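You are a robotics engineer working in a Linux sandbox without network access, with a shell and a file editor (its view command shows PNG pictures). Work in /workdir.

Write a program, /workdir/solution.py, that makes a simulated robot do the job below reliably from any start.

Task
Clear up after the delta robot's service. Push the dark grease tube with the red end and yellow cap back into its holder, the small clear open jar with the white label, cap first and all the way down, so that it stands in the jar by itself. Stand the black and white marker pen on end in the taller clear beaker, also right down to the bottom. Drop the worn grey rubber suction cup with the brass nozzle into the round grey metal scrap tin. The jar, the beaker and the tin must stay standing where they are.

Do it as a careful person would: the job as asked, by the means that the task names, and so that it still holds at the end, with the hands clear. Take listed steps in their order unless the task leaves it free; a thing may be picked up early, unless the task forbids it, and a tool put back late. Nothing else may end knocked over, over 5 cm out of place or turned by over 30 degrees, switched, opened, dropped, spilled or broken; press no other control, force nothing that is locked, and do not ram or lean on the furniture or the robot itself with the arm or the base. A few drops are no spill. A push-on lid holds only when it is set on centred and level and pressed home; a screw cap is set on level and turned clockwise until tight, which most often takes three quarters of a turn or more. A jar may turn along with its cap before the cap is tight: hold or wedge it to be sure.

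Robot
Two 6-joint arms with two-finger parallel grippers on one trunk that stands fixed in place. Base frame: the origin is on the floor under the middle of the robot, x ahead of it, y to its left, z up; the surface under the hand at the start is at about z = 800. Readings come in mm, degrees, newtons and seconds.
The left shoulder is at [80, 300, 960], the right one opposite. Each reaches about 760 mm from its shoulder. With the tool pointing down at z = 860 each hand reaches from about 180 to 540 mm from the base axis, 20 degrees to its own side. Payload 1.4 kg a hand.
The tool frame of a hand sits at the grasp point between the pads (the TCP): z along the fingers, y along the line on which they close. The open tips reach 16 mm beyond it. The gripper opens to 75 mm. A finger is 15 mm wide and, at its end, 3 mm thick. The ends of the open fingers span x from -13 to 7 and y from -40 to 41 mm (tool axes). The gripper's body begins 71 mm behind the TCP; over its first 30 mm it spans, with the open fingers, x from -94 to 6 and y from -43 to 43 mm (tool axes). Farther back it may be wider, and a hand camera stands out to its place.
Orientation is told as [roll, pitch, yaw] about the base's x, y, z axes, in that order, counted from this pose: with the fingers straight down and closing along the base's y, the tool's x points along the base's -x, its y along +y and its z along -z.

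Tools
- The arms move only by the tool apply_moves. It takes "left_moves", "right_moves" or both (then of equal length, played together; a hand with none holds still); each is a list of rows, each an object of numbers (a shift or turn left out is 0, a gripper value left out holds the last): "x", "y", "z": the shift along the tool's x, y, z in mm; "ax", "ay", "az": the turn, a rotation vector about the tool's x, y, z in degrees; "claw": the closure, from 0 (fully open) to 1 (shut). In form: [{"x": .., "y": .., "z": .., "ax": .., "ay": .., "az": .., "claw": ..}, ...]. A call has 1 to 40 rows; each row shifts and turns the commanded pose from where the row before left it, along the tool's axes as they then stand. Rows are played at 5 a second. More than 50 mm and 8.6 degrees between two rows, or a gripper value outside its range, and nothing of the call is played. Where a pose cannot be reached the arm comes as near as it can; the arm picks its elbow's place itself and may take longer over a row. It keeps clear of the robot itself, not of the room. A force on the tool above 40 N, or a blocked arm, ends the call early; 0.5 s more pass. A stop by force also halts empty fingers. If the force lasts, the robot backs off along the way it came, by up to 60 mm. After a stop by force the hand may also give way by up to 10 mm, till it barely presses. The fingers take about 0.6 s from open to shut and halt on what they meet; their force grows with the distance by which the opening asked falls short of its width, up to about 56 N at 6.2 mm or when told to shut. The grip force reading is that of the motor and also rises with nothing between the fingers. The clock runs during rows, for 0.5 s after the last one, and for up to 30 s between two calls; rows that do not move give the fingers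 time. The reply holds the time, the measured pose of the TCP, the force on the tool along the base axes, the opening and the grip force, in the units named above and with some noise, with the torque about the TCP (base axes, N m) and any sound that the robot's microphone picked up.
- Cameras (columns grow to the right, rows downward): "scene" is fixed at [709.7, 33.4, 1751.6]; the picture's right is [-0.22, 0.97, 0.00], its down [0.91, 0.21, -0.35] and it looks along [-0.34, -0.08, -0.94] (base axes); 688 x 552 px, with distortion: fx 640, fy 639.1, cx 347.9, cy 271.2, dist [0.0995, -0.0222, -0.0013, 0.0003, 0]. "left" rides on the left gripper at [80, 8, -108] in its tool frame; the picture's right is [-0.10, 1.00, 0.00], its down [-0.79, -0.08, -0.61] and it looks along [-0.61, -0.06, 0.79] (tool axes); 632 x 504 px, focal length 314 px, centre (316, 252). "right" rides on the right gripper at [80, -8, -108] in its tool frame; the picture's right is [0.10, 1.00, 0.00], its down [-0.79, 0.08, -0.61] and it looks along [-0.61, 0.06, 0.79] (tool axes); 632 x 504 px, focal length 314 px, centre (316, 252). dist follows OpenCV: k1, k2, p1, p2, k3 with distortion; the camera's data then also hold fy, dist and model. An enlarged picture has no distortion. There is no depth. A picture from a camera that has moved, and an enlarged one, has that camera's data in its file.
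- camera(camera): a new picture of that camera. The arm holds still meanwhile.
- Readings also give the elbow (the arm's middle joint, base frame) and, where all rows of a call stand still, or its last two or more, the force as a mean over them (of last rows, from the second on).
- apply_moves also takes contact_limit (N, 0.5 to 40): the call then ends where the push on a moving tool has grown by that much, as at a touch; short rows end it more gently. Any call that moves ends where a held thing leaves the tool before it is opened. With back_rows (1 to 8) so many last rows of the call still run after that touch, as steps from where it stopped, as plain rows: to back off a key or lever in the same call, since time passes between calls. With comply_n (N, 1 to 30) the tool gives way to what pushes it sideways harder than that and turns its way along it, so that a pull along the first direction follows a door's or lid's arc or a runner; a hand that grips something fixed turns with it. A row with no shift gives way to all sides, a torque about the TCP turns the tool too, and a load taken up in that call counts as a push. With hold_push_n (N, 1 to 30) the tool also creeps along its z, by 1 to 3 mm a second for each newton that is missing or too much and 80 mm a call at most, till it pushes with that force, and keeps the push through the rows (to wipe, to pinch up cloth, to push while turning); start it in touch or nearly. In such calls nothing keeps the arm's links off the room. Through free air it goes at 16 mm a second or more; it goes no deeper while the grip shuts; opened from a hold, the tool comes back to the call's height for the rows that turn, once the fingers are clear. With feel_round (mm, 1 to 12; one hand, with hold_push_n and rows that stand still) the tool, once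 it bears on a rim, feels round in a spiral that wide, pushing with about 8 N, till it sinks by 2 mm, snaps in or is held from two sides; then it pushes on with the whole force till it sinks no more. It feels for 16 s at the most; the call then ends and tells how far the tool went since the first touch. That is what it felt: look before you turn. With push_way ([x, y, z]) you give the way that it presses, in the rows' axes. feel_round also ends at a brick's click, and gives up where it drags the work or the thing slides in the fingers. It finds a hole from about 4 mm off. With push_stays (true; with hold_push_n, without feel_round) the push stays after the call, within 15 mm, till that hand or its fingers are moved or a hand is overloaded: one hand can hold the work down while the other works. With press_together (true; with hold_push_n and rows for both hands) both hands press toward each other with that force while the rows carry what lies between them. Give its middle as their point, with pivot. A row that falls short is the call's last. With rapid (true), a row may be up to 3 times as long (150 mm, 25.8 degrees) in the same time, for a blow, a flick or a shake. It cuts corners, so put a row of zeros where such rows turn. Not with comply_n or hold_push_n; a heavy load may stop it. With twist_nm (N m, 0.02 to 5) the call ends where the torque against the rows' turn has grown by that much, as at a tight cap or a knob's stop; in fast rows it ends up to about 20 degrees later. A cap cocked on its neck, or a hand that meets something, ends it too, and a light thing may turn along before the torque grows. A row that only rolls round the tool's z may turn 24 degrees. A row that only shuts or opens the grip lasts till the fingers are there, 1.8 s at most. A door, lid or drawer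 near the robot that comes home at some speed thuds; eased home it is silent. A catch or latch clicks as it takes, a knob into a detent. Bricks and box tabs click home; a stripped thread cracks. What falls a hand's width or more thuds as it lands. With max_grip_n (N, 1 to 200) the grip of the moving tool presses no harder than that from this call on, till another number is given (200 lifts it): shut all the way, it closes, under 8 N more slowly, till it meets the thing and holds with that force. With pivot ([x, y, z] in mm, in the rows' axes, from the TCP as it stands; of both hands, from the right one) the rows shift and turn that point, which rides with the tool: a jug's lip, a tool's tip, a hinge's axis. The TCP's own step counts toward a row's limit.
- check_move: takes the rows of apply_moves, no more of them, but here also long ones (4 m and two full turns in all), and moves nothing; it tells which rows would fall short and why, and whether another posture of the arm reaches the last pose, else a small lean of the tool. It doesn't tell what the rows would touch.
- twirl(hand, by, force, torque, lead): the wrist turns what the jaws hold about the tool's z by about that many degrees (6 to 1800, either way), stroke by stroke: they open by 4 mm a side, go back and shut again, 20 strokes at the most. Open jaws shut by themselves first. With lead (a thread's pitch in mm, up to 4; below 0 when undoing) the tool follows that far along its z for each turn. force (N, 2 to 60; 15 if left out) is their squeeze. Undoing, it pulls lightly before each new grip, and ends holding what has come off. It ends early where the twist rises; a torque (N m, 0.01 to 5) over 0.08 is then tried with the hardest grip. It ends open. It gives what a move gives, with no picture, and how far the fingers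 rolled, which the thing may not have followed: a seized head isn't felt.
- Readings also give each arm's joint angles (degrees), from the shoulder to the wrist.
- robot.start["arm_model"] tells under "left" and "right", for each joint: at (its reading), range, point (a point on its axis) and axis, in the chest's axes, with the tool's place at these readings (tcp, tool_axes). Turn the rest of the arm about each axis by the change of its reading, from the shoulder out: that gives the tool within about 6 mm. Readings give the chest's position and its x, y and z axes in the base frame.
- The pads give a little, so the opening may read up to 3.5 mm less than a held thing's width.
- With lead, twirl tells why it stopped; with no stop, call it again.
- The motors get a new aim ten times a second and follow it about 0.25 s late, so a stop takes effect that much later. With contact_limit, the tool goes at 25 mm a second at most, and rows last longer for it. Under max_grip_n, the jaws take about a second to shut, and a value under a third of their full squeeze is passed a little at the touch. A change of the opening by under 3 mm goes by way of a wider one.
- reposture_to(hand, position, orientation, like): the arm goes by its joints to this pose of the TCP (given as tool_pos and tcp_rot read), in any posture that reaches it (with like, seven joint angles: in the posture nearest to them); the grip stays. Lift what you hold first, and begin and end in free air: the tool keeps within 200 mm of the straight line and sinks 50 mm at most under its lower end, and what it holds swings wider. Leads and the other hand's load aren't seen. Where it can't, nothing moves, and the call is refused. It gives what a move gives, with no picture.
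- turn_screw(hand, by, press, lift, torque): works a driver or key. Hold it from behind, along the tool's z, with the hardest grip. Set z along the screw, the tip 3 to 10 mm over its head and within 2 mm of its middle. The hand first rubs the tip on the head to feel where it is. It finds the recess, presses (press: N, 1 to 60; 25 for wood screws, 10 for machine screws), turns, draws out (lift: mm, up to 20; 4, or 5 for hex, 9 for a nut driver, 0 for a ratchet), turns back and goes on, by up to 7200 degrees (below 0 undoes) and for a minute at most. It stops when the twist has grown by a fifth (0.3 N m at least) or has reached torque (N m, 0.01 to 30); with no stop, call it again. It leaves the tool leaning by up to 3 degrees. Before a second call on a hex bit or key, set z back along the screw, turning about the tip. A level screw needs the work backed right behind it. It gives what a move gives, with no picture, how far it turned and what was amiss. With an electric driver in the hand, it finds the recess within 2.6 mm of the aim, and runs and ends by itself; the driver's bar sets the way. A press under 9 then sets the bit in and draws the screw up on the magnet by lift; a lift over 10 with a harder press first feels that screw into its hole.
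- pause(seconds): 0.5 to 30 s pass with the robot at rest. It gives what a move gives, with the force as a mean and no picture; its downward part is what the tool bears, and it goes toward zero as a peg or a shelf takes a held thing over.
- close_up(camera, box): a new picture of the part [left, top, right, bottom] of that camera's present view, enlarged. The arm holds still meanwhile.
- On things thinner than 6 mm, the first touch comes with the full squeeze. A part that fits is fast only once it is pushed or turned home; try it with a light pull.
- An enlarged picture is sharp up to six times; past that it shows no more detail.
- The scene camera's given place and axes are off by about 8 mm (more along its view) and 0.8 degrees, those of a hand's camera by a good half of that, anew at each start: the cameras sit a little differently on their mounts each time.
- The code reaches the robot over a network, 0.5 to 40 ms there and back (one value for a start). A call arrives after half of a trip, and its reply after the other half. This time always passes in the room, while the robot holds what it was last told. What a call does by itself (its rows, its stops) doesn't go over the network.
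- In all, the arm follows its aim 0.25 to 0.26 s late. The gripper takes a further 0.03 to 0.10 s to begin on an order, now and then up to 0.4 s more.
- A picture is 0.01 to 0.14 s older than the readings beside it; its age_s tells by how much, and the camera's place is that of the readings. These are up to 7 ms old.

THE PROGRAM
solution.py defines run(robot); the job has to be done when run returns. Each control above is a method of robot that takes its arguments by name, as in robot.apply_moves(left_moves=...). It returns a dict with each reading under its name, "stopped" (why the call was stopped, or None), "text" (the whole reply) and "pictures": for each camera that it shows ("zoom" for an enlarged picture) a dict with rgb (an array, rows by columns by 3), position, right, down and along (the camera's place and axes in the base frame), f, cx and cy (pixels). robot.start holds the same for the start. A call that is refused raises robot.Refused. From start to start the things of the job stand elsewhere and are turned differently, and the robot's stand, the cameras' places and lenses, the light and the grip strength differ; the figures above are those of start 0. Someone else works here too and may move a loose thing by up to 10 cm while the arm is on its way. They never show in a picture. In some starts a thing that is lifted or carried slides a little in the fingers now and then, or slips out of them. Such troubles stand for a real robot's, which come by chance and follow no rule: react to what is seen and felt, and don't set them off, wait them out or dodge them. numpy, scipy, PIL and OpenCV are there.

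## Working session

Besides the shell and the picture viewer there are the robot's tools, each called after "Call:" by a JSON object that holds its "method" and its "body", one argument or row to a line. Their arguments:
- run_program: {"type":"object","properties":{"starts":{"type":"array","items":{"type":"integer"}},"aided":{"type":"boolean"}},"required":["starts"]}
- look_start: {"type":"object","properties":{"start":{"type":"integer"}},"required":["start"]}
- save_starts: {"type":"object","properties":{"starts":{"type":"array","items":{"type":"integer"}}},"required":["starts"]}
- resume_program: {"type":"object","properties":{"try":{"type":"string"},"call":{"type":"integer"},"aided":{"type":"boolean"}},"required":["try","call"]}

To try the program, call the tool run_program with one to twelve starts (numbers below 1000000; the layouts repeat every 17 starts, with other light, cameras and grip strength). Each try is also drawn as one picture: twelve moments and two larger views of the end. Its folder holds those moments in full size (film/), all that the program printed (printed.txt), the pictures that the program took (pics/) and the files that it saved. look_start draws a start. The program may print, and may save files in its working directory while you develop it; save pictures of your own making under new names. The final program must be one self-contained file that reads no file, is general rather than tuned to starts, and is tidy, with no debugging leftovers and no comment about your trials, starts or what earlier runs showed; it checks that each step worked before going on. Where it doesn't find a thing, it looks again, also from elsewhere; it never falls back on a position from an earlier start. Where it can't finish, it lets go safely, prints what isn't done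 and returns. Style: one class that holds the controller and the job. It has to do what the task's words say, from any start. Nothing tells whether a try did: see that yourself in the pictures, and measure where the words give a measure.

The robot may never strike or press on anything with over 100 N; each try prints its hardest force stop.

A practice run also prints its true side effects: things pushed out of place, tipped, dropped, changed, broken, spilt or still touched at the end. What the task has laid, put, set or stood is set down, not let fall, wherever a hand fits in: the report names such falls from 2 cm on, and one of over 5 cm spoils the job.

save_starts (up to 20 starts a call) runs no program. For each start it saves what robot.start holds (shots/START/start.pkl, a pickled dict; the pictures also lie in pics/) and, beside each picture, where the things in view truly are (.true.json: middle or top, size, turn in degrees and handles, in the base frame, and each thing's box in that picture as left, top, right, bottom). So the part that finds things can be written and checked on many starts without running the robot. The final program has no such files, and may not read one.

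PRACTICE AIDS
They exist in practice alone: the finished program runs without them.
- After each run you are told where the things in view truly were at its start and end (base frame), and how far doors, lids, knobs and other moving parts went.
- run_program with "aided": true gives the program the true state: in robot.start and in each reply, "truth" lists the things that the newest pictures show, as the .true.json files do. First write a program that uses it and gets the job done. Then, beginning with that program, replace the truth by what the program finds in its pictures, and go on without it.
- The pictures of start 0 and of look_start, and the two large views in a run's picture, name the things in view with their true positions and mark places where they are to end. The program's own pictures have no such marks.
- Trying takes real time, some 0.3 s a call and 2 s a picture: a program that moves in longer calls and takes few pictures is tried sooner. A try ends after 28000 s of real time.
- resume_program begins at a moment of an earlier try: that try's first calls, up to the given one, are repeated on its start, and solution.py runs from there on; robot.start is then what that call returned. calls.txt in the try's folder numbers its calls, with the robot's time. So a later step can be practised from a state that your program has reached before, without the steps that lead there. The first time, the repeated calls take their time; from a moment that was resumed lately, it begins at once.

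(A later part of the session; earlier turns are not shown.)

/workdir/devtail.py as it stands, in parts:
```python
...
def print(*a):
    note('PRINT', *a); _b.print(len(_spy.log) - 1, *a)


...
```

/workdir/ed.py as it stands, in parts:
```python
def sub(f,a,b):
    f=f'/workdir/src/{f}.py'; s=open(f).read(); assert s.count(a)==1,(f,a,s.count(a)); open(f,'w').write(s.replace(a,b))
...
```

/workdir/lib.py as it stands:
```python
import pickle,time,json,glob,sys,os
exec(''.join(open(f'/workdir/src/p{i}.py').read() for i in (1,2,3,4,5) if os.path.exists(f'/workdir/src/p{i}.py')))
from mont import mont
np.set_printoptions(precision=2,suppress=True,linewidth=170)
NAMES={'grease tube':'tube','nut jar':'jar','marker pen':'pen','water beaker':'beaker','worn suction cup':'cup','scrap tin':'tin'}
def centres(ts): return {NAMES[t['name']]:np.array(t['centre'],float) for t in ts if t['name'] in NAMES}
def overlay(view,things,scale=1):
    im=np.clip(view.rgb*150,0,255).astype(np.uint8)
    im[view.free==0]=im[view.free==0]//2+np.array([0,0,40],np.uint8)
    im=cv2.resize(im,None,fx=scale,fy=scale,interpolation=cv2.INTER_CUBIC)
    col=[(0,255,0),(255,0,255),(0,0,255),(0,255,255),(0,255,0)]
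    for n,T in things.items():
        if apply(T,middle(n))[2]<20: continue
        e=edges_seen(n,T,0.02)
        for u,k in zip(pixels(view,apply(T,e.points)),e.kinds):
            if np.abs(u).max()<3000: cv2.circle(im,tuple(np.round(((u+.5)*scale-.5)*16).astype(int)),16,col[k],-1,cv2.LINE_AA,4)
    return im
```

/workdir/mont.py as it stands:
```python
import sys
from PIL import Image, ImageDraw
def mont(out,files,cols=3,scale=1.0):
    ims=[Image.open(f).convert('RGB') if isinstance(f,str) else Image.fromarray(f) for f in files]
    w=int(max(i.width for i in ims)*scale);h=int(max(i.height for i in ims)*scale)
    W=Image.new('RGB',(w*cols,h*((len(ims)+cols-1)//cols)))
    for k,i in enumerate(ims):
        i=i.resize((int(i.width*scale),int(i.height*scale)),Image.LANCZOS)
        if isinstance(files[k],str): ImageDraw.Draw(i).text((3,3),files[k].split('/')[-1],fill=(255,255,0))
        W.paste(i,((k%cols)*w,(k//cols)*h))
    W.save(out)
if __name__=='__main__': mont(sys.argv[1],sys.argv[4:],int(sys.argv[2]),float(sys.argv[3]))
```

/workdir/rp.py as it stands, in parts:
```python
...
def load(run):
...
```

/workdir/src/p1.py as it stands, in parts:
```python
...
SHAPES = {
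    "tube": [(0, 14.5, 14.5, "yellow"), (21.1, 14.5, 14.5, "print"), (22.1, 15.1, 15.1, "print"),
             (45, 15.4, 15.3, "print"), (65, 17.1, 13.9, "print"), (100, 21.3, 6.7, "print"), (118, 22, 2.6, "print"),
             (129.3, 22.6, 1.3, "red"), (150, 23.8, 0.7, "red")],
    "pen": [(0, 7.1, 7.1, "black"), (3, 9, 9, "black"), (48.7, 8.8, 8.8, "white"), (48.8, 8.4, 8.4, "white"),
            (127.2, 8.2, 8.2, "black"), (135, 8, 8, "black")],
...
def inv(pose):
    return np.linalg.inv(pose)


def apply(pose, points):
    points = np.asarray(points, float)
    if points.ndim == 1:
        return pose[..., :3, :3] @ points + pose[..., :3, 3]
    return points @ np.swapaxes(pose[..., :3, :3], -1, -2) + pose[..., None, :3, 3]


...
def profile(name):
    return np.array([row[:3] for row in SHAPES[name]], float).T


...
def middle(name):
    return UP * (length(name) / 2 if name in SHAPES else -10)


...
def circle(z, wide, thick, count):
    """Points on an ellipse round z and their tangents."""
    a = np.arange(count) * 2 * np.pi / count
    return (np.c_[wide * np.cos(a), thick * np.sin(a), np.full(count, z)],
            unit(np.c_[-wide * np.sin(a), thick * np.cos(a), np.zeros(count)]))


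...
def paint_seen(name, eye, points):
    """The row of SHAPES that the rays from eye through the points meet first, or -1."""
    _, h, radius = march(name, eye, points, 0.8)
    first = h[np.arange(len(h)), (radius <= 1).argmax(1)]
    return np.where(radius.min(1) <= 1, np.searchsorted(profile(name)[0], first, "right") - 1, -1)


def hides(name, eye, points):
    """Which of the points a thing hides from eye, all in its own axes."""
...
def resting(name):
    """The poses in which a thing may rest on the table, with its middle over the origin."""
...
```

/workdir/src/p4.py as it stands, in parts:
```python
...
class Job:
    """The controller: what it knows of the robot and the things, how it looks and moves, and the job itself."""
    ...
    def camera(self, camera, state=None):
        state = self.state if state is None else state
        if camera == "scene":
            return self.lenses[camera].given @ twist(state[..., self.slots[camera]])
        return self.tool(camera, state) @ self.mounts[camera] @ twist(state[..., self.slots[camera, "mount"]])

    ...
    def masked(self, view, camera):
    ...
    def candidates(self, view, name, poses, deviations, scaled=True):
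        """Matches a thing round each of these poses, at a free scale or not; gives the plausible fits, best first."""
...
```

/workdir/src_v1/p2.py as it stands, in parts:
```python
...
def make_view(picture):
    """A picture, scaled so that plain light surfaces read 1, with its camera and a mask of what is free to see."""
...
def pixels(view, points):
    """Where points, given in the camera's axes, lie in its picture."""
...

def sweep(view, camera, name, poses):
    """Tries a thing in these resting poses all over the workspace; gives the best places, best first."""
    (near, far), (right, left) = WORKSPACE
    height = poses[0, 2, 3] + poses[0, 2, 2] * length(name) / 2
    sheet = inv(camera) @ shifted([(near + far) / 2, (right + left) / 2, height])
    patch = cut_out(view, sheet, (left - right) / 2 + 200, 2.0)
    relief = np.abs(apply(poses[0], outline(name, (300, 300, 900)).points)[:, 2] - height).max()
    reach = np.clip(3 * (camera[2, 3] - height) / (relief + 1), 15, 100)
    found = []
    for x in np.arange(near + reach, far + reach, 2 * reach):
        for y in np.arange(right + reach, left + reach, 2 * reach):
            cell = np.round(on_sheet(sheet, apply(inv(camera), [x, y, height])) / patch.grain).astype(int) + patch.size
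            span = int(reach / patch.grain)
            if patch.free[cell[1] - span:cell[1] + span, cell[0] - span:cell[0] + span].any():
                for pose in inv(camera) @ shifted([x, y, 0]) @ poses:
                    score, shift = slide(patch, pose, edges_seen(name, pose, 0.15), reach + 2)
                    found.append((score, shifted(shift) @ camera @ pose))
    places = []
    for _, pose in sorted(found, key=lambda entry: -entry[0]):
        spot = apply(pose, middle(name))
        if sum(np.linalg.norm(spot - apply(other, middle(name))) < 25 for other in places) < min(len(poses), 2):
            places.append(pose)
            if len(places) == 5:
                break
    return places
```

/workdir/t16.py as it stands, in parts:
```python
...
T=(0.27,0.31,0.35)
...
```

```bash
cd /workdir && grep -H "TROUBLE" runs/00[5-9]*/notes.txt runs/01*/notes.txt | cut -c1-200; sed -n 148,172p runs/011_start9/notes.txt | cut -c1-200; for s in 10 14; do grep -n -B16 -A6 "TROUBLE" runs/011_start$s/notes.txt | cut -c1-300; done
```

```text
runs/008_start3/notes.txt:PRINT TROUBLE the right arm did not get where it should: stopped in row 10 (right hand): the held thing left the tool; the commanded pose is now the measured one
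runs/008_start3/notes.txt:PRINT TROUBLE the cup is not to be seen
runs/008_start3/notes.txt:PRINT TROUBLE the cup is not to be seen
runs/008_start3/notes.txt:PRINT TROUBLE the cup is not to be seen
runs/008_start3/notes.txt:PRINT TROUBLE the cup is not to be seen
runs/008_start3/notes.txt:PRINT TROUBLE the cup is not to be seen
runs/008_start4/notes.txt:PRINT TROUBLE the left arm did not get where it should: stopped in row 8 (left hand): the held thing left the tool; the commanded pose is now the measured one
runs/008_start4/notes.txt:PRINT TROUBLE no grasp leads from the cup to the tin
runs/008_start4/notes.txt:PRINT TROUBLE the cup is not to be seen
runs/008_start4/notes.txt:PRINT TROUBLE the cup is not to be seen
runs/008_start4/notes.txt:PRINT TROUBLE the cup is not to be seen
runs/008_start4/notes.txt:PRINT TROUBLE the cup is not to be seen
runs/008_start5/notes.txt:PRINT TROUBLE the right arm did not get where it should: stopped in row 5 (right hand): the held thing left the tool; the commanded pose is now the measured one
runs/008_start5/notes.txt:PRINT TROUBLE the cup is not to be seen
runs/008_start5/notes.txt:PRINT TROUBLE the cup is not to be seen
runs/008_start5/notes.txt:PRINT TROUBLE the cup is not to be seen
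runs/008_start5/notes.txt:PRINT TROUBLE the cup is not to be seen
runs/008_start5/notes.txt:PRINT TROUBLE the cup is not to be seen
runs/008_start6/notes.txt:PRINT TROUBLE no grasp leads from the cup to the tin
runs/008_start6/notes.txt:PRINT TROUBLE no grasp leads from the cup to the tin
runs/008_start6/notes.txt:PRINT TROUBLE no grasp leads from the cup to the tin
runs/008_start6/notes.txt:PRINT TROUBLE no grasp leads from the cup to the tin
runs/008_start6/notes.txt:PRINT TROUBLE no grasp leads from the cup to the tin
runs/008_start6/notes.txt:PRINT TROUBLE no grasp leads from the cup to the tin
runs/011_start10/notes.txt:PRINT TROUBLE the right arm did not get where it should: stopped in row 5 (right hand): the held thing left the tool; the commanded pose is now the measured one
runs/011_start14/notes.txt:PRINT TROUBLE the right arm did not get where it should: stopped in row 5 (right hand): the held thing left the tool; the commanded pose is now the measured one
runs/011_start4/notes.txt:PRINT TROUBLE the pen is no longer where it was
runs/011_start8/notes.txt:PRINT TROUBLE neither hand can get at the cup
runs/011_start8/notes.txt:PRINT TROUBLE neither hand can get at the cup
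runs/011_start8/notes.txt:PRINT TROUBLE neither hand can get at the cup
runs/011_start8/notes.txt:PRINT TROUBLE neither hand can get at the cup
runs/011_start8/notes.txt:PRINT TROUBLE neither hand can get at the cup
runs/011_start9/notes.txt:PRINT TROUBLE the right arm did not get where it should: it fell short
#60 move right 5 rows t 73.2 pos [ 374.3 -125.1  846.9] F [1.1 0.  2.2] gap 50.0 0.0  
#61 move right 2 rows t 74.1 pos [ 368.2 -127.2  841. ] F [ 0.9 -0.3  1. ] gap 50.0 0.1  
#62 move right 2 rows t 75.0 pos [ 367.2 -127.5  839.4] F [-3.4 -1.  -0.5] gap 50.0 0.1  
#63 move right 2 rows t 76.0 pos [ 370.  -126.8  841.4] F [-3.2  0.1  0.4] gap 50.0 0.1  
     reached right off [-0.5  0.3  0.8  0.1 -0.2  0. ] lead [ 1.9  2.   0.3  0.2  0.3 -0. ]
#64 camera {'camera': 'right'}
     learn right cup 0.79/1.00
     check right there pen 0.69/0.63 pen+ 0.73/0.64 err [ 1.6 -3.1 -0.2] tilt 90/0
#65 move right 5 rows t 77.8 pos [ 374.4 -122.7  816.4] F [ 0.3 -0.1  1.4] gap 50.0 0.0  
#66 move right 2 rows t 78.7 pos [ 372.5 -122.8  814.6] F [ 1.7 -1.3  2.9] gap 50.0 0.0  
#67 move right 2 rows t 79.6 pos [ 372.5 -122.8  814.6] F [-0.6 -2.6  2.7] gap 50.0 0.1  
#68 move right 2 rows t 80.5 pos [ 372.3 -122.8  814.5] F [-1.8 -3.1  4. ] gap 50.0 0.0  
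     reached right off [-0.4  1.9 -1.4 -0.2  0.   0.2] lead [ 2.4 -8.6  7.9  2.1 -0.1 -0.2]
#69 camera {'camera': 'right'}
     learn right cup 0.72/1.00
     check right there pen 0.74/0.64 pen+ 0.76/0.63 err [ 1.7 -3.  -0.2] tilt 90/0
#70 move right 3 rows t 81.9 pos [ 372.2 -122.7  814.5] F [ 0.5 -2.9  4.9] gap 50.0 0.0  
#71 move right 2 rows t 82.8 pos [ 372.1 -122.6  814.4] F [ 2.7 -3.1  5.3] gap 50.0 0.0  
#72 move right 2 rows t 83.7 pos [ 372.  -122.6  814.4] F [ 3.8 -4.2  8.1] gap 50.0 0.0  
#73 move right 2 rows t 84.7 pos [ 371.9 -122.4  814.4] F [ 2.7 -5.1  8.1] gap 50.0 0.0  
     reached right off [-0.5  1.7 -1.7 -0.4 -0.1  0.1] lead [  4.5 -17.3  14.6   3.4  -0.4  -0.9]
#74 move right 4 rows t 86.4 pos [ 366.1 -121.5  814.1] F [ 1.1 -4.7  8.1] gap 31.4 0.1  
#75 move right 4 rows t 88.3 pos [ 365.9 -120.6  814.3] F [-0.3 -3.4  6.9] gap 19.6 26.0  
#76 move right 5 rows t 89.8 pos [ 353.9 -119.9  830. ] F [ 0.2  0.6 -1.9] gap 19.6 26.5  
     reached right off [ -2.3 -11.7  19.9   2.9  -0.9  -0.3] lead [ 4.6  0.  -5.6 -0.8  0.8 -0.3]
152-     learn right jar 0.61/0.52 beaker 0.74/0.25
153-     check right there pen 0.73/0.71 pen+ 0.73/0.71 err [-8.3 -5.5 -0.2] tilt 90/0
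154-#64 move right 5 rows t 77.4 pos [364.2 -13.4 821.9] F [-0.8  0.1  1.6] gap 47.9 0.0  
155-#65 move right 2 rows t 78.4 pos [364.2 -14.3 818.9] F [-0.1 -0.6  1.3] gap 47.9 0.1  
156-     reached right off [-0.1  1.1  0.3  0.2 -0.2  0. ] lead [ 1.9  0.8  5.9 -0.4  0.7  0.1]
157-#66 camera {'camera': 'right'}
158-     learn right jar 0.81/0.42
159-     check right there pen 0.78/0.73 pen+ 0.78/0.73 err [-8.2 -5.6 -0.2] tilt 90/0
160-#67 move right 3 rows t 79.8 pos [364.2 -15.5 818.5] F [-2.9 -3.5  1.4] gap 47.9 0.4  
161-#68 move right 2 rows t 80.7 pos [364.6 -15.5 818.5] F [-4.2 -3.8  0.4] gap 47.9 0.2  
162-#69 move right 2 rows t 81.7 pos [365.5 -14.7 818.4] F [-0.8  1.4  1.9] gap 47.9 0.4  
163-     reached right off [-0.   0.4  0.8 -0.1  0.2 -0. ] lead [ 1.1 -2.   3.7 -0.2  0.   0.1]
164-#70 move right 4 rows t 83.4 pos [366.  -15.7 818.5] F [-2.7 -3.2  0.6] gap 30.1 0.5  
165-#71 move right 4 rows t 85.4 pos [365.7 -15.5 818.4] F [-1.5 -0.5  0.8] gap 16.0 26.8  
166-#72 move right 5 rows t 87.5 pos [364.9 -17.3 840.2] F [0.3 0.3 0. ] gap 0.2 0.0 stopped in row 5 (right hand): the held thing left the tool; the commanded pose is now the measured one ['stopped in row 5 (right hand): the held thing left the tool; the commanded pose is now the measured one']
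167-     reached right off [ 0.3  0.8 13.2 -0.7  1.  -0.1] lead [ 0. -0.  0. -0. -0.  0.]
168:PRINT TROUBLE the right arm did not get where it should: stopped in row 5 (right hand): the held thing left the tool; the commanded pose is now the measured one
169-#73 move right 8 rows t 89.7 pos [367.2 -14.2 904.4] F [-5.  -6.2 -2. ] gap 0.2 0.0  
170-     reached right off [ 1.6 -0.9  2.6 -0.3  0.3  0. ] lead [-1.6  1.2 -2.7  0.3 -0.3 -0. ]
171-#74 move right 17 rows t 93.7 pos [ 263.3 -275.9 1024.7] F [0.4 0.2 2.2] gap 75.0 0.1  
172-     reached right off [-1.   0.5 -1.9  0.1  0.4 -0.2] lead [ 1.  -0.2  1.7 -0.1 -0.4  0.2]
173-#75 camera {'camera': 'scene'}
174-     check scene there jar 0.71/0.88 jar+ 0.71/0.88 err [-7.4 -5.7 -0. ] tilt 0/0
151-#62 move right 2 rows t 78.7 pos [ 369.7 -120.3  847. ] F [ 0.9 -0.4  0.5] gap 50.0 0.1  
152-#63 move right 2 rows t 79.7 pos [ 369.9 -120.8  847.3] F [1.6 1.6 0.4] gap 50.0 0.0  
153-     reached right off [-1.4 -1.4  1.7  0.4 -0.   0. ] lead [ 0.5 -0.6  0.1  0.  -0.  -0.1]
154-#64 camera {'camera': 'right'}
155-     learn right cup 0.67/1.00 beaker 0.67/0.47
156-     check right there pen 0.75/0.64 pen+ 0.72/0.64 err [-11.5  -4.1  -0.2] tilt 90/0
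157-#65 move right 5 rows t 81.5 pos [ 372.9 -116.8  824.3] F [ 0.  -1.2  1.5] gap 50.0 0.1  
158-#66 move right 2 rows t 82.4 pos [ 370.4 -116.5  820.5] F [ 0.1 -0.9  3.8] gap 50.0 0.0  
159-     reached right off [-0.6 -0.9 -0.3 -0.1  0.2  0.1] lead [-0.4 -1.7  4.3  0.3 -0.4  0.2]
160-#67 camera {'camera': 'right'}
161-     learn right cup 0.64/0.73 beaker 0.58/0.31
162-     check right there pen 0.74/0.66 pen+ 0.76/0.66 err [-11.8  -3.9  -0.2] tilt 90/0
163-#68 move right 4 rows t 84.4 pos [ 369.9 -116.5  820.5] F [-0.3 -1.3  2.1] gap 32.0 0.1  
164-#69 move right 4 rows t 86.3 pos [ 369.9 -116.2  820.5] F [ 0.2 -1.   2.6] gap 19.4 26.4  
165-#70 move right 5 rows t 88.6 pos [ 367.  -117.4  847.1] F [ 0.1 -0.8  0. ] gap 0.0 43.0 stopped in row 5 (right hand): the held thing left the tool; the commanded pose is now the measured one ['stopped in row 5 (right hand): the held thing left the tool; the commanded pose is now the measured on
166-     reached right off [-2.6 -3.3  7.9  1.2 -0.4  0.2] lead [-0.  0.  0.  0. -0. -0.]
167:PRINT TROUBLE the right arm did not get where it should: stopped in row 5 (right hand): the held thing left the tool; the commanded pose is now the measured one
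168-#71 move right 8 rows t 90.7 pos [ 366.3 -126.9  906.8] F [ 0.1  1.3 -2.4] gap 0.0 43.1  
169-     reached right off [-0.9 -2.4  6.3  0.8 -0.3  0.2] lead [ 1.1  2.3 -6.4 -0.8  0.3 -0.2]
170-#72 move right 28 rows t 96.9 pos [ 267.1 -275.7 1027.1] F [1.1 0.1 1.9] gap 74.5 0.0  
171-     reached right off [-0.2  0.8 -1.  -0.1  0.2  0.3] lead [ 0.4 -1.4  0.9  0.  -0.2 -0.3]
172-#73 camera {'camera': 'scene'}
173-     check scene there jar 0.75/0.75 jar+ 0.75/0.75 err [-12.   -2.7   0.1] tilt 0/0
```

```bash
cd /workdir && cat > t30.py <<'E'
from lib import *
import rp
L=rp.load('011_start8')
print(L[141][2]['pictures']['scene']['file'],L[142][2]['pictures']['zoom']['file'],L[140][2]['pictures']['zoom']['file'])
ims=[cv2.imread(L[141][2]['pictures']['scene']['file']),cv2.imread(L[142][2]['pictures']['zoom']['file']),cv2.imread(L[140][2]['pictures']['zoom']['file'])]
cv2.imwrite('tmp/a.png',np.hstack([cv2.resize(i,(688,552)) for i in ims]))
E
python3 t30.py
```

```text
runs/011_start8/pics/161_scene.png runs/011_start8/pics/162_zoom.png runs/011_start8/pics/160_zoom.png
```

View /workdir/tmp/a.png

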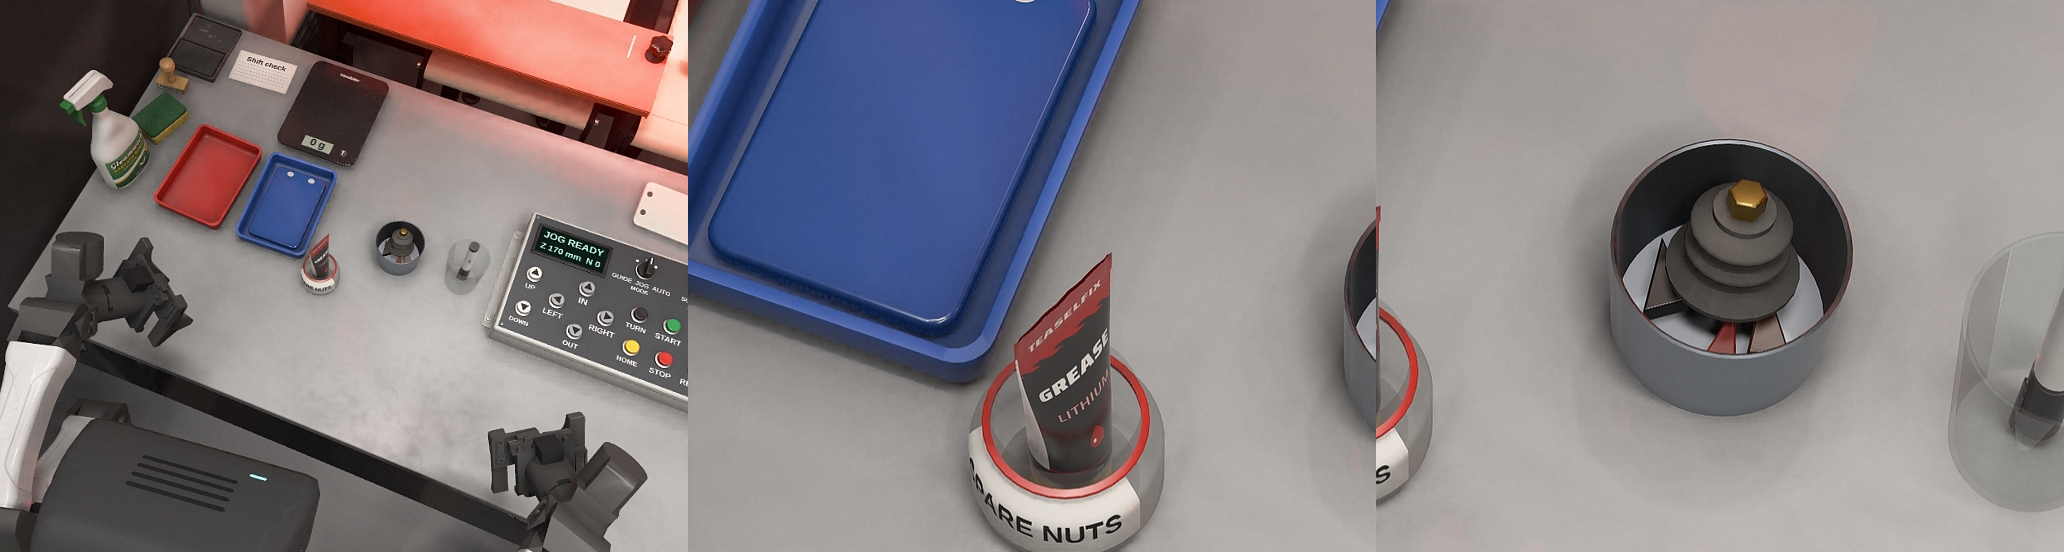

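```bash
cd /workdir && cat ed.py; grep -h "reached" runs/011*/notes.txt runs/009*/notes.txt runs/010*/notes.txt 2>/dev/null | sed 's/.*lead //' | tr -d '[]' > tmp/leads.txt; python3 -c "
import numpy as np
a=np.abs(np.loadtxt('/workdir/tmp/leads.txt'));print(len(a));print(np.percentile(a,[50,90,99,100],axis=0))"; ls runs | tr '\n' ' '; grep -h "cands cup\|cands pen\|cands tube" runs/011*/notes.txt runs/009*/notes.txt runs/010*/notes.txt | cut -c1-150 | sort | head -90; grep -n -B6 "TROUBLE" runs/008_start4/notes.txt | head -30 | cut -c1-200
```

```text
def sub(f,a,b):
    f=f'/workdir/src/{f}.py'; s=open(f).read(); assert s.count(a)==1,(f,a,s.count(a)); open(f,'w').write(s.replace(a,b))
def span(f,a,b,new):
    f=f'/workdir/src/{f}.py'; s=open(f).read(); assert s.count(a)==1,(a,s.count(a)); i=s.index(a); k=s.index(b,i) if b else len(s); open(f,'w').write(s[:i]+new+s[k:])
397
[[  2.4     1.1     2.1     0.2     0.3     0.2  ]
 [  8.44    3.14    6.44    0.7     1.2     0.5  ]
 [ 19.304   8.916  14.604   2.124   2.956   0.9  ]
 [ 39.2    18.1   125.5    16.1    50.2    32.   ]]
002_start0 003_start0 004_start0 006_start0 006_start1 006_start12 006_start2 006_start7 007_start0 008_start1 008_start2 008_start3 008_start4 008_start5 008_start6 009_start8 010_start12 011_start10 011_start11 011_start13 011_start14 011_start4 011_start6 011_start7 011_start8 011_start9      cands cup [(0.38, 702, -304, 824)]
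     cands cup [(0.48, 668, 262, 816), (0.44, 629, 261, 819)]
     cands cup [(0.49, 532, 167, 819), (0.37, 576, 315, 827)]
     cands cup [(0.49, 532, 167, 819)]
     cands cup [(0.49, 668, 262, 816), (0.44, 629, 261, 820)]
     cands cup [(0.6, 610, 259, 811), (0.46, 647, 259, 813), (0.43, 705, -359, 817), (0.38, 706, -365, 813)]
     cands cup [(0.6, 637, 261, 810), (0.5, 647, 261, 814)]
     cands cup [(0.6, 639, 262, 810), (0.51, 646, 262, 813)]
     cands cup [(0.61, 612, 260, 811), (0.42, 647, 259, 814), (0.4, 704, -394, 824)]
     cands cup [(0.79, 507, -199, 824)]
     cands cup [(0.8, 544, -220, 823)]
     cands cup [(0.81, 585, -181, 821)]
     cands cup [(0.82, 545, -180, 822)]
     cands cup [(0.86, 596, -200, 822)]
     cands cup [(0.87, 498, -202, 821)]
     cands cup [(0.87, 544, -170, 828), (0.37, 657, 200, 819)]
     cands cup [(0.9, 470, -62, 817)]
     cands cup [(0.9, 472, -61, 820)]
     cands cup [(0.9, 499, -160, 822)]
     cands cup []
     cands cup []
     cands cup []
     cands cup []
     cands cup []
     cands cup []
     cands cup []
     cands cup []
     cands cup []
     cands cup []
     cands cup []
     cands cup []
     cands cup []
     cands cup []
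     cands cup []
     cands cup []
     cands cup []
     cands cup []
     cands cup []
     cands cup []
     cands cup []
     cands cup []
     cands cup []
     cands pen [(0.61, 602, -129, 871), (0.51, 577, -127, 869), (0.49, 580, -126, 869)]
     cands pen [(0.62, 601, -129, 871), (0.53, 577, -126, 869), (0.51, 576, -127, 869)]
     cands pen [(0.63, 574, -29, 871), (0.53, 580, -34, 870), (0.53, 581, -35, 870), (0.51, 584, -38, 870)]
     cands pen [(0.63, 577, -118, 872), (0.52, 547, -117, 869), (0.48, 576, -118, 872), (0.45, 547, -118, 870)]
     cands pen [(0.64, 575, -29, 871), (0.53, 581, -35, 870), (0.52, 585, -39, 870), (0.5, 579, -34, 868)]
     cands pen [(0.64, 576, -118, 872), (0.53, 547, -117, 869), (0.48, 575, -118, 872)]
     cands pen [(0.65, 473, -101, 871), (0.47, 472, -101, 871), (0.46, 482, -103, 869)]
     cands pen [(0.65, 473, -101, 871), (0.47, 472, -101, 871), (0.46, 482, -103, 869)]
     cands pen [(0.65, 512, -49, 871), (0.62, 516, -54, 868), (0.53, 508, -45, 875), (0.5, 520, -58, 869)]
     cands pen [(0.66, 513, -50, 871), (0.59, 517, -55, 868), (0.55, 509, -47, 875), (0.47, 520, -59, 868)]
     cands pen [(0.67, 583, -31, 871), (0.64, 575, -30, 871), (0.44, 563, -28, 869)]
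     cands pen [(0.67, 584, -31, 871), (0.64, 575, -30, 871), (0.44, 563, -28, 869)]
     cands pen [(0.68, 510, -35, 871), (0.6, 514, -39, 867), (0.49, 505, -29, 875), (0.49, 518, -43, 868)]
     cands pen [(0.69, 510, -35, 871), (0.59, 514, -39, 867), (0.51, 515, -40, 867), (0.51, 505, -30, 875)]
     cands pen [(0.7, 489, -88, 871), (0.48, 466, -79, 869), (0.45, 502, -92, 870), (0.45, 478, -84, 869)]
     cands pen [(0.71, 489, -87, 871), (0.48, 466, -79, 869), (0.46, 488, -87, 871), (0.45, 478, -84, 869)]
     cands pen [(0.73, 363, -82, 807), (0.67, 363, -81, 809), (0.53, 673, -370, 811), (0.51, 713, -373, 805)]
     cands pen [(0.73, 503, -40, 872), (0.53, 502, -40, 872), (0.44, 514, -44, 870), (0.44, 514, -44, 871)]
     cands pen [(0.73, 503, -40, 872), (0.53, 502, -40, 872), (0.45, 515, -44, 871), (0.44, 495, -37, 870)]
     cands pen [(0.74, 351, -75, 813), (0.71, 351, -75, 813)]
     cands pen [(0.74, 364, -73, 813), (0.69, 365, -72, 814), (0.46, 499, 181, 816)]
     cands pen [(0.74, 368, -60, 807), (0.67, 369, -59, 810), (0.53, 683, -346, 805), (0.49, 721, -348, 802)]
     cands pen [(0.75, 387, -72, 807), (0.71, 387, -72, 810)]
     cands pen [(0.77, 373, -85, 808), (0.68, 372, -85, 809), (0.46, 373, -44, 810)]
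     cands pen [(0.8, 391, -139, 815), (0.78, 391, -139, 816)]
     cands pen [(0.8, 393, -25, 803), (0.79, 392, -25, 804), (0.5, 708, -311, 808)]
     cands pen [(0.81, 420, -71, 806), (0.76, 421, -71, 808), (0.52, 735, 195, 801), (0.49, 784, -356, 807)]
     cands pen [(0.81, 526, -40, 871), (0.61, 514, -37, 870), (0.61, 526, -42, 871), (0.58, 519, -38, 871)]
     cands pen [(0.81, 530, -57, 872), (0.62, 518, -53, 871), (0.53, 513, -51, 872), (0.48, 507, -48, 870)]
     cands pen [(0.81, 531, -58, 872), (0.81, 530, -60, 872), (0.55, 523, -56, 872), (0.53, 514, -51, 872)]
     cands pen [(0.82, 347, -92, 810), (0.82, 347, -92, 811), (0.47, 669, 164, 792), (0.47, 659, -381, 823)]
     cands pen [(0.82, 360, -76, 809), (0.81, 359, -76, 811), (0.5, 719, -368, 801), (0.47, 673, -364, 823)]
     cands pen [(0.82, 364, -3, 800), (0.82, 364, -3, 800), (0.58, 692, -273, 793), (0.52, 723, -272, 801)]
     cands pen [(0.82, 366, -3, 802), (0.82, 366, -3, 802), (0.57, 690, -272, 804), (0.49, 695, -281, 794)]
     cands pen [(0.82, 526, -40, 871), (0.62, 515, -37, 870), (0.6, 526, -42, 871), (0.59, 526, -42, 871)]
     cands tube [(0.36, 639, 321, 842)]
     cands tube [(0.51, 471, 60, 879), (0.49, 472, 62, 879), (0.43, 472, 60, 879), (0.36, 473, 63, 879)]
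     cands tube [(0.56, 411, 188, 879), (0.55, 412, 188, 878)]
     cands tube [(0.58, 482, 115, 878)]
     cands tube [(0.61, 486, 66, 879), (0.41, 484, 69, 878), (0.41, 485, 63, 879)]
     cands tube [(0.62, 417, 210, 873), (0.59, 416, 211, 875)]
     cands tube [(0.62, 488, 65, 879), (0.42, 487, 62, 879), (0.41, 485, 68, 878)]
     cands tube [(0.64, 476, 62, 879), (0.64, 475, 61, 879), (0.59, 474, 59, 879), (0.39, 471, 55, 879)]
     cands tube [(0.64, 481, 116, 878), (0.33, 474, 126, 878)]
     cands tube [(0.66, 415, 197, 875), (0.65, 418, 197, 883)]
     cands tube [(0.66, 471, 126, 878), (0.65, 471, 126, 878), (0.4, 468, 125, 878), (0.34, 471, 125, 878)]
     cands tube [(0.67, 471, 126, 878), (0.67, 471, 126, 878), (0.4, 468, 125, 878), (0.34, 471, 125, 878)]
     cands tube [(0.68, 471, 61, 879), (0.48, 471, 59, 879), (0.48, 470, 58, 879)]
68-#31 move left 5 rows t 38.1 pos [422.  196.  931.7] F [-2.  -0.4  0.6] gap 10.1 29.4  
69-     reached left off [ 5.1 -2.1  5.1  1.   0.1 -0.8] lead [-3.4  3.  -4.1 -0.8  0.1  0.8]
70-#32 camera {'camera': 'left'}
71-     check left gone tube 0.24/0.71 tube+ 0.47/0.75 err [ 7.7 16.9 26. ] tilt 1/0
72-#33 move left 21 rows t 40.5 pos [445.2 172.  999.1] F [ 1.4 -1.   1.7] gap 0.0 12.2 stopped in row 8 (left hand): the held thing left the tool; the commanded pose is now the measured one ['stopped
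73-     reached left off [ 65.1  74.1 -58.5  26.7   9.2  35.7] lead [ 0.  0.  0.  0. -0.  0.]
74:PRINT TROUBLE the left arm did not get where it should: stopped in row 8 (left hand): the held thing left the tool; the commanded pose is now the measured one
--
387-     cands cup []
388-     cands cup [(0.29, 702, -91, 820)]
389-#164 close_up {'camera': 'right', 'box': [69, 55, 213, 170]}
390-     confirm cup True [702.7 -91.5 820.4] err [65.5  6.5 -5.5] tilt 104/97
391-#165 move right 12 rows t 221.7 pos [ 252.3 -275.6 1002.1] F [2.1 2.4 0.9] gap 74.9 0.0  
392-     reached right off [-0.2 -1.1 -1.6  0.1  0.2  0.6] lead [-0.2  1.   2.1 -0.2 -0.2 -0.4]
393:PRINT TROUBLE no grasp leads from the cup to the tin
--
438-     reached right off [-0.9 -2.7  1.5  0.5  0.4  0.3] lead [ 0.6  1.5 -0.9 -0.4 -0.4 -0.2]
439-#180 camera {'camera': 'scene'}
440-     cands cup []
441-     cands cup [(0.36, 711, -322, 833)]
442-#181 close_up {'camera': 'scene', 'box': [407, 80, 545, 190]}
443-     confirm cup False [ 711.5 -322.1  820.4] 
444:PRINT TROUBLE the cup is not to be seen
--
484-     cands cup []
485-#194 move right 9 rows t 288.3 pos [ 255.6 -275.5 1000.4] F [ 2.7 -0.6  2.8] gap 74.9 0.1  
486-     reached right off [-1.  -2.2  1.2  0.5  0.1  0.4] lead [ 0.7  1.2 -0.6 -0.4 -0.1 -0.2]
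487-#195 camera {'camera': 'scene'}
488-     cands cup []
489-     cands cup []
```

```bash
cd /workdir && python3 -c "
import pickle,glob,collections
keys=collections.Counter()
for f in sorted(glob.glob('runs/*/log.pkl')):
    for i,(n,k,c) in enumerate(pickle.load(open(f,'rb'))):
        for key in c:
            keys[key]+=1
            if 'reach' in key or 'sound' in key or 'hear' in key or 'slow' in key: print(f,i,key,c[key])
print(keys)
"
```

```text
runs/009_start8/log.pkl 1 left hand out of reach, approached as far as the arm can row 6 (row 6: the arm would meet the robot's body; short by 10.0 mm and 0.0 degrees)
runs/011_start11/log.pkl 1 left hand out of reach, approached as far as the arm can row 6 (row 6: the arm would meet the robot's body; short by 10.0 mm and 0.0 degrees)
runs/011_start7/log.pkl 1 left hand out of reach, approached as far as the arm can row 6 (row 6: the arm would meet the robot's body; short by 9.0 mm and 0.0 degrees)
runs/011_start7/log.pkl 2 left hand out of reach, approached as far as the arm can row 1 (row 1: the arm would meet the robot's body; short by 3.0 mm and 2.0 degrees)
runs/011_start8/log.pkl 1 left hand out of reach, approached as far as the arm can row 6 (row 6: the arm would meet the robot's body; short by 10.0 mm and 0.0 degrees)
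Counter({'stopped': 3342, 'truth': 3342, 'pictures': 3342, 'time': 1747, 'left_tool_pos': 1747, 'left_tcp_rot': 1747, 'left_force': 1747, 'left_moment': 1747, 'left_finger_gap': 1747, 'left_finger_force': 1747, 'left_joint angles': 1747, 'left_elbow': 1747, 'right_tool_pos': 1747, 'right_tcp_rot': 1747, 'right_force': 1747, 'right_moment': 1747, 'right_finger_gap': 1747, 'right_finger_force': 1747, 'right_joint angles': 1747, 'right_elbow': 1747, 'chest position': 1747, 'chest axes': 1747, 'taken': 1245, "right joints allow a turn about the tool's z of": 1152, "left joints allow a turn about the tool's z of": 570, 'text': 557, 'left_mean force': 364, 'right_mean force': 364, '4.98 times; it has an f, cx and cy of its own': 49, '5.03 times; it has an f, cx and cy of its own': 44, '4.99 times; it has an f, cx and cy of its own': 41, 'arm_model': 25, '5.00 times; it has an f, cx and cy of its own': 15, '4.94 times; it has an f, cx and cy of its own': 12, '3.82 times; it has an f, cx and cy of its own': 11, '3.81 times; it has an f, cx and cy of its own': 10, '4.95 times; it has an f, cx and cy of its own': 9, '4.96 times; it has an f, cx and cy of its own': 8, '5.01 times; it has an f, cx and cy of its own': 7, '4.32 times; it has an f, cx and cy of its own': 6, '4.20 times; it has an f, cx and cy of its own': 5, '5.05 times; it has an f, cx and cy of its own': 5, 'left hand out of reach, approached as far as the arm can': 5, '2.11 times; it has an f, cx and cy of its own': 4, '3.85 times; it has an f, cx and cy of its own': 4, '4.93 times; it has an f, cx and cy of its own': 4, '4.53 times; it has an f, cx and cy of its own': 4, '4.85 times; it has an f, cx and cy of its own': 4, '4.80 times; it has an f, cx and cy of its own': 4, '5.02 times; it has an f, cx and cy of its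 own': 4, '2.88 times; it has an f, cx and cy of its own': 3, '3.80 times; it has an f, cx and cy of its own': 3, '4.34 times; it has an f, cx and cy of its own': 3, '3.94 times; it has an f, cx and cy of its own': 3, '4.89 times; it has an f, cx and cy of its own': 3, 'stopped in row 5 (right hand)': 3, '4.36 times; it has an f, cx and cy of its own': 3, '4.42 times; it has an f, cx and cy of its own': 3, '5.96 times; it has an f, cx and cy of its own': 2, '5.97 times; it has an f, cx and cy of its own': 2, '2.02 times; it has an f, cx and cy of its own': 2, '4.65 times; it has an f, cx and cy of its own': 2, '3.92 times; it has an f, cx and cy of its own': 2, '3.50 times; it has an f, cx and cy of its own': 2, '5.04 times; it has an f, cx and cy of its own': 2, '4.76 times; it has an f, cx and cy of its own': 2, '4.38 times; it has an f, cx and cy of its own': 2, '4.21 times; it has an f, cx and cy of its own': 2, '4.09 times; it has an f, cx and cy of its own': 2, '4.57 times; it has an f, cx and cy of its own': 2, '4.84 times; it has an f, cx and cy of its own': 2, '4.72 times; it has an f, cx and cy of its own': 2, '4.54 times; it has an f, cx and cy of its own': 2, '3.63 times; it has an f, cx and cy of its own': 2, '5.95 times; it has an f, cx and cy of its own': 1, '6.04 times; it has an f, cx and cy of its own': 1, '2.31 times; it has an f, cx and cy of its own': 1, '1.55 times; it has an f, cx and cy of its own': 1, '4.48 times; it has an f, cx and cy of its own': 1, '4.03 times; it has an f, cx and cy of its own': 1, '2.24 times; it has an f, cx and cy of its own': 1, '3.84 times; it has an f, cx and cy of its own': 1, '3.83 times; it has an f, cx and cy of its own': 1, '4.14 times; it has an f, cx and cy of its own': 1, '4.00 times; it has an f, cx and cy of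 its own': 1, '3.28 times; it has an f, cx and cy of its own': 1, '3.89 times; it has an f, cx and cy of its own': 1, '4.18 times; it has an f, cx and cy of its own': 1, '4.81 times; it has an f, cx and cy of its own': 1, '3.86 times; it has an f, cx and cy of its own': 1, '4.73 times; it has an f, cx and cy of its own': 1, '4.77 times; it has an f, cx and cy of its own': 1, '4.22 times; it has an f, cx and cy of its own': 1, '4.74 times; it has an f, cx and cy of its own': 1, 'stopped in row 10 (right hand)': 1, '4.75 times; it has an f, cx and cy of its own': 1, '4.45 times; it has an f, cx and cy of its own': 1, '3.51 times; it has an f, cx and cy of its own': 1, 'stopped in row 8 (left hand)': 1, '4.67 times; it has an f, cx and cy of its own': 1, '3.61 times; it has an f, cx and cy of its own': 1, '4.66 times; it has an f, cx and cy of its own': 1, '4.13 times; it has an f, cx and cy of its own': 1, '4.29 times; it has an f, cx and cy of its own': 1, '3.79 times; it has an f, cx and cy of its own': 1, '3.68 times; it has an f, cx and cy of its own': 1, '3.00 times; it has an f, cx and cy of its own': 1, '3.52 times; it has an f, cx and cy of its own': 1, '4.16 times; it has an f, cx and cy of its own': 1, '3.77 times; it has an f, cx and cy of its own': 1, '4.37 times; it has an f, cx and cy of its own': 1, '3.76 times; it has an f, cx and cy of its own': 1, '4.68 times; it has an f, cx and cy of its own': 1, '3.12 times; it has an f, cx and cy of its own': 1, '3.60 times; it has an f, cx and cy of its own': 1, '3.53 times; it has an f, cx and cy of its own': 1, '4.60 times; it has an f, cx and cy of its own': 1, '4.24 times; it has an f, cx and cy of its own': 1, '4.97 times; it has an f, cx and cy of its own': 1, '4.50 times; it has an f, cx and cy of its own': 1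, '4.23 times; it has an f, cx and cy of its own': 1, '5.10 times; it has an f, cx and cy of its own': 1, '5.11 times; it has an f, cx and cy of its own': 1})
```

```bash
cd /workdir && cat > e1.py <<'E'
from ed import *
sub('p2','''def sweep(view, camera, name, poses):''','''def likeness(view, name, pose, others):
    """The share of a thing's face, at this pose in the camera's axes, that shows the paint that belongs there."""
    z, wide, thick = profile(name)
    heights = np.linspace(2, z[-1] - 2, 24)
    rings = zip(heights, 0.6 * np.interp(heights, z, wide), 0.6 * np.interp(heights, z, thick))
    points = np.concatenate([circle(*ring, 6)[0] for ring in rings])
    paints = np.array([row[3] for row in SHAPES[name]])[paint_seen(name, inv(pose)[:3, 3], points)]
    where = pixels(view, apply(pose, points)).astype(np.float32)[None]
    seen = cv2.remap(view.free, where, None, cv2.INTER_NEAREST)[0] > 0
    for other, place in others:
        seen &= ~hides(other, inv(place)[:3, 3], apply(inv(place) @ pose, points))
    red, green, blue = cv2.remap(view.rgb, where, None, cv2.INTER_LINEAR)[0].T
    dark = (green < 0.8) & (np.abs(red - blue) < 0.2)
    tests = {"black": dark, "grey": dark, "white": green > 0.7, "red": red > 1.2 * green, "yellow": red > 1.2 * blue}
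    shares = [(test & seen)[paints == paint].sum() / seen[paints == paint].sum()
              for paint, test in tests.items() if seen[paints == paint].sum() > 8]
    return min(shares, default=1)


def sweep(view, camera, name, poses):''')
E
python3 e1.py; cat > t31.py <<'E'
from lib import *
import rp
class R: pass
for st in range(0,34,2):
    s=pickle.load(open(f'shots/{st}/start.pkl','rb')); r=R(); r.start=s
    j=Job(r); T=centres(json.load(open(glob.glob(f'shots/{st}/pics/*scene.true.json')[0]))if 0 else (lambda d:d if isinstance(d,list) else d['things'])(json.load(open(glob.glob(f'shots/{st}/pics/*scene.true.json')[0]))))
    view=j.masked(make_view(s['pictures']['scene']),'scene'); cam=j.camera('scene')
    for name in ('cup','pen','tube'):
        out=[]
        for poses in resting(name):
            for sc,p in j.candidates(view,name,sweep(view,cam,name,poses),(2,2,.3,.7,.7,7)):
                c=apply(p,middle(name)); real=name in T and np.linalg.norm((c-T[name])[:2])<35
                out.append(f"{'*' if real else ''}{sc:.2f}/{likeness(view,name,inv(cam)@p,[]):.2f}"+('' if real else f"({c[0]:.0f},{c[1]:.0f})"))
        print(st,name,' '.join(out),flush=True)
E
timeout 550 python3 t31.py
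```

```text
0 cup *0.80/0.97 0.48/0.00(598,233) 0.46/0.00(625,233) 0.28/0.90(616,478)
0 pen *0.76/0.97 *0.74/0.98
0 tube 0.68/0.88(394,176) 0.64/0.88(396,176) 0.38/0.00(630,188)
2 cup *0.81/0.95
2 pen *0.81/0.92 *0.78/0.92 0.49/0.31(678,-346) 0.48/0.37(680,-342) 0.47/0.48(719,-347)
2 tube *0.72/0.96 *0.72/0.92 0.40/1.00(615,307) 0.39/1.00(622,308) 0.44/1.00(612,393) 0.38/1.00(611,312)
4 cup *0.82/0.92 *0.38/0.70
4 pen *0.77/0.88 *0.73/0.84 0.53/0.00(543,122) 0.46/0.00(643,127)
4 tube *0.71/0.96 *0.71/0.92 0.35/1.00(590,297) 0.40/0.95(636,301) 0.36/0.89(682,352)
6 cup *0.87/0.90 0.55/0.00(634,272) 0.48/0.00(642,272) 0.41/0.22(669,-57)
6 pen *0.76/0.91 *0.69/0.88 0.53/0.40(685,-345) 0.48/0.46(722,-347) 0.46/0.42(680,-343)
6 tube *0.63/0.94 *0.63/0.85 0.41/1.00(627,408) 0.34/0.88(671,367)
8 cup *0.90/0.94 0.38/0.00(576,327)
8 pen *0.82/0.87 *0.82/0.87 0.54/0.37(714,-267) 0.51/0.25(682,-275) 0.51/0.28(680,-275)
8 tube *0.61/1.00 *0.45/1.00 0.35/0.00(465,153) 0.39/0.00(641,270) 0.39/0.69(592,369) 0.39/0.00(506,295)
10 cup 0.79/0.93(511,-202) 0.37/0.81(512,-205)
10 pen *0.82/0.94 *0.78/0.94 0.44/0.00(670,160) 0.49/0.00(503,99) 0.44/0.00(505,98)
10 tube *0.69/1.00 *0.68/0.92 0.36/1.00(578,242) 0.44/1.00(596,273) 0.37/1.00(600,276)
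12 cup *0.83/0.97
12 pen *0.74/0.92 *0.71/0.94 0.45/0.00(672,185)
12 tube *0.65/0.75 *0.60/0.71 0.30/1.00(431,396) 0.29/1.00(423,324)
14 cup *0.79/0.92
14 pen *0.77/0.93 *0.68/0.85
14 tube *0.74/1.00 *0.74/1.00 0.39/0.94(635,298) 0.35/0.00(615,-336)
16 cup *0.90/0.83 0.41/0.00(607,271)
16 pen *0.75/0.91 *0.69/0.89 0.49/0.27(654,-342) 0.48/0.26(653,-340) 0.46/0.23(691,-355)
16 tube *0.63/0.59 *0.45/0.28 0.36/0.00(642,181)
18 cup *0.77/0.98 0.40/0.00(673,171) 0.38/0.00(673,213) 0.46/0.00(643,267) 0.38/0.00(666,267)
18 pen *0.75/0.94 *0.73/0.95 0.46/0.00(688,199)
18 tube *0.68/0.71 *0.64/0.75 0.37/0.00(452,247)
20 cup *0.79/0.97 0.61/0.00(642,250) *0.40/0.79 *0.37/0.67
20 pen *0.78/0.86 *0.74/0.88 0.53/0.41(738,-373) 0.51/0.36(738,-364)
20 tube *0.71/1.00 *0.69/1.00 0.46/1.00(640,348) 0.29/0.00(625,-348)
22 cup *0.67/0.00 0.43/0.90(963,219)
22 pen *0.76/0.92 *0.69/0.95 0.46/0.33(695,-361)
22 tube *0.63/0.92 *0.41/0.68 0.40/0.40(665,325) 0.37/0.00(667,191)
24 cup *0.85/0.94
24 pen *0.82/0.87 *0.79/0.87 0.46/0.00(684,263)
24 tube *0.68/1.00 *0.68/0.95 0.35/0.00(472,143) 0.40/0.00(603,-303) 0.37/0.00(607,-303)
26 cup *0.87/0.90 0.39/0.00(638,252) 0.39/0.00(637,252)
26 pen *0.79/0.95 *0.76/0.84 0.46/0.00(703,191) 0.43/0.34(701,-370)
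26 tube *0.77/1.00 *0.77/1.00 0.31/0.00(590,450) 0.43/0.00(615,-379) 0.38/0.96(632,299)
28 cup *0.88/0.68
28 pen *0.75/0.95 *0.75/0.95 0.49/0.25(675,-312) 0.46/0.37(713,-322) 0.44/0.38(363,-69)
28 tube *0.64/0.23 *0.61/0.34 0.35/1.00(515,358) 0.49/0.56(430,379) 0.42/1.00(620,349) 0.35/0.00(772,296)
30 cup *0.82/0.60 0.38/0.00(659,245)
30 pen *0.71/0.95 *0.69/0.97 0.51/0.00(600,235) 0.50/0.00(655,405)
30 tube *0.59/0.03 *0.56/0.00 0.40/0.00(551,185) 0.39/0.00(687,192) 0.34/0.35(693,324)
32 cup *0.69/0.10
32 pen *0.75/0.85 *0.68/0.87 0.49/0.26(675,-294) 0.49/0.25(676,-285)
32 tube *0.72/0.92 *0.68/0.96 0.44/0.43(652,394) 0.43/0.00(499,254) 0.37/1.00(548,360) 0.37/1.00(595,359) 0.36/0.85(651,395)
```

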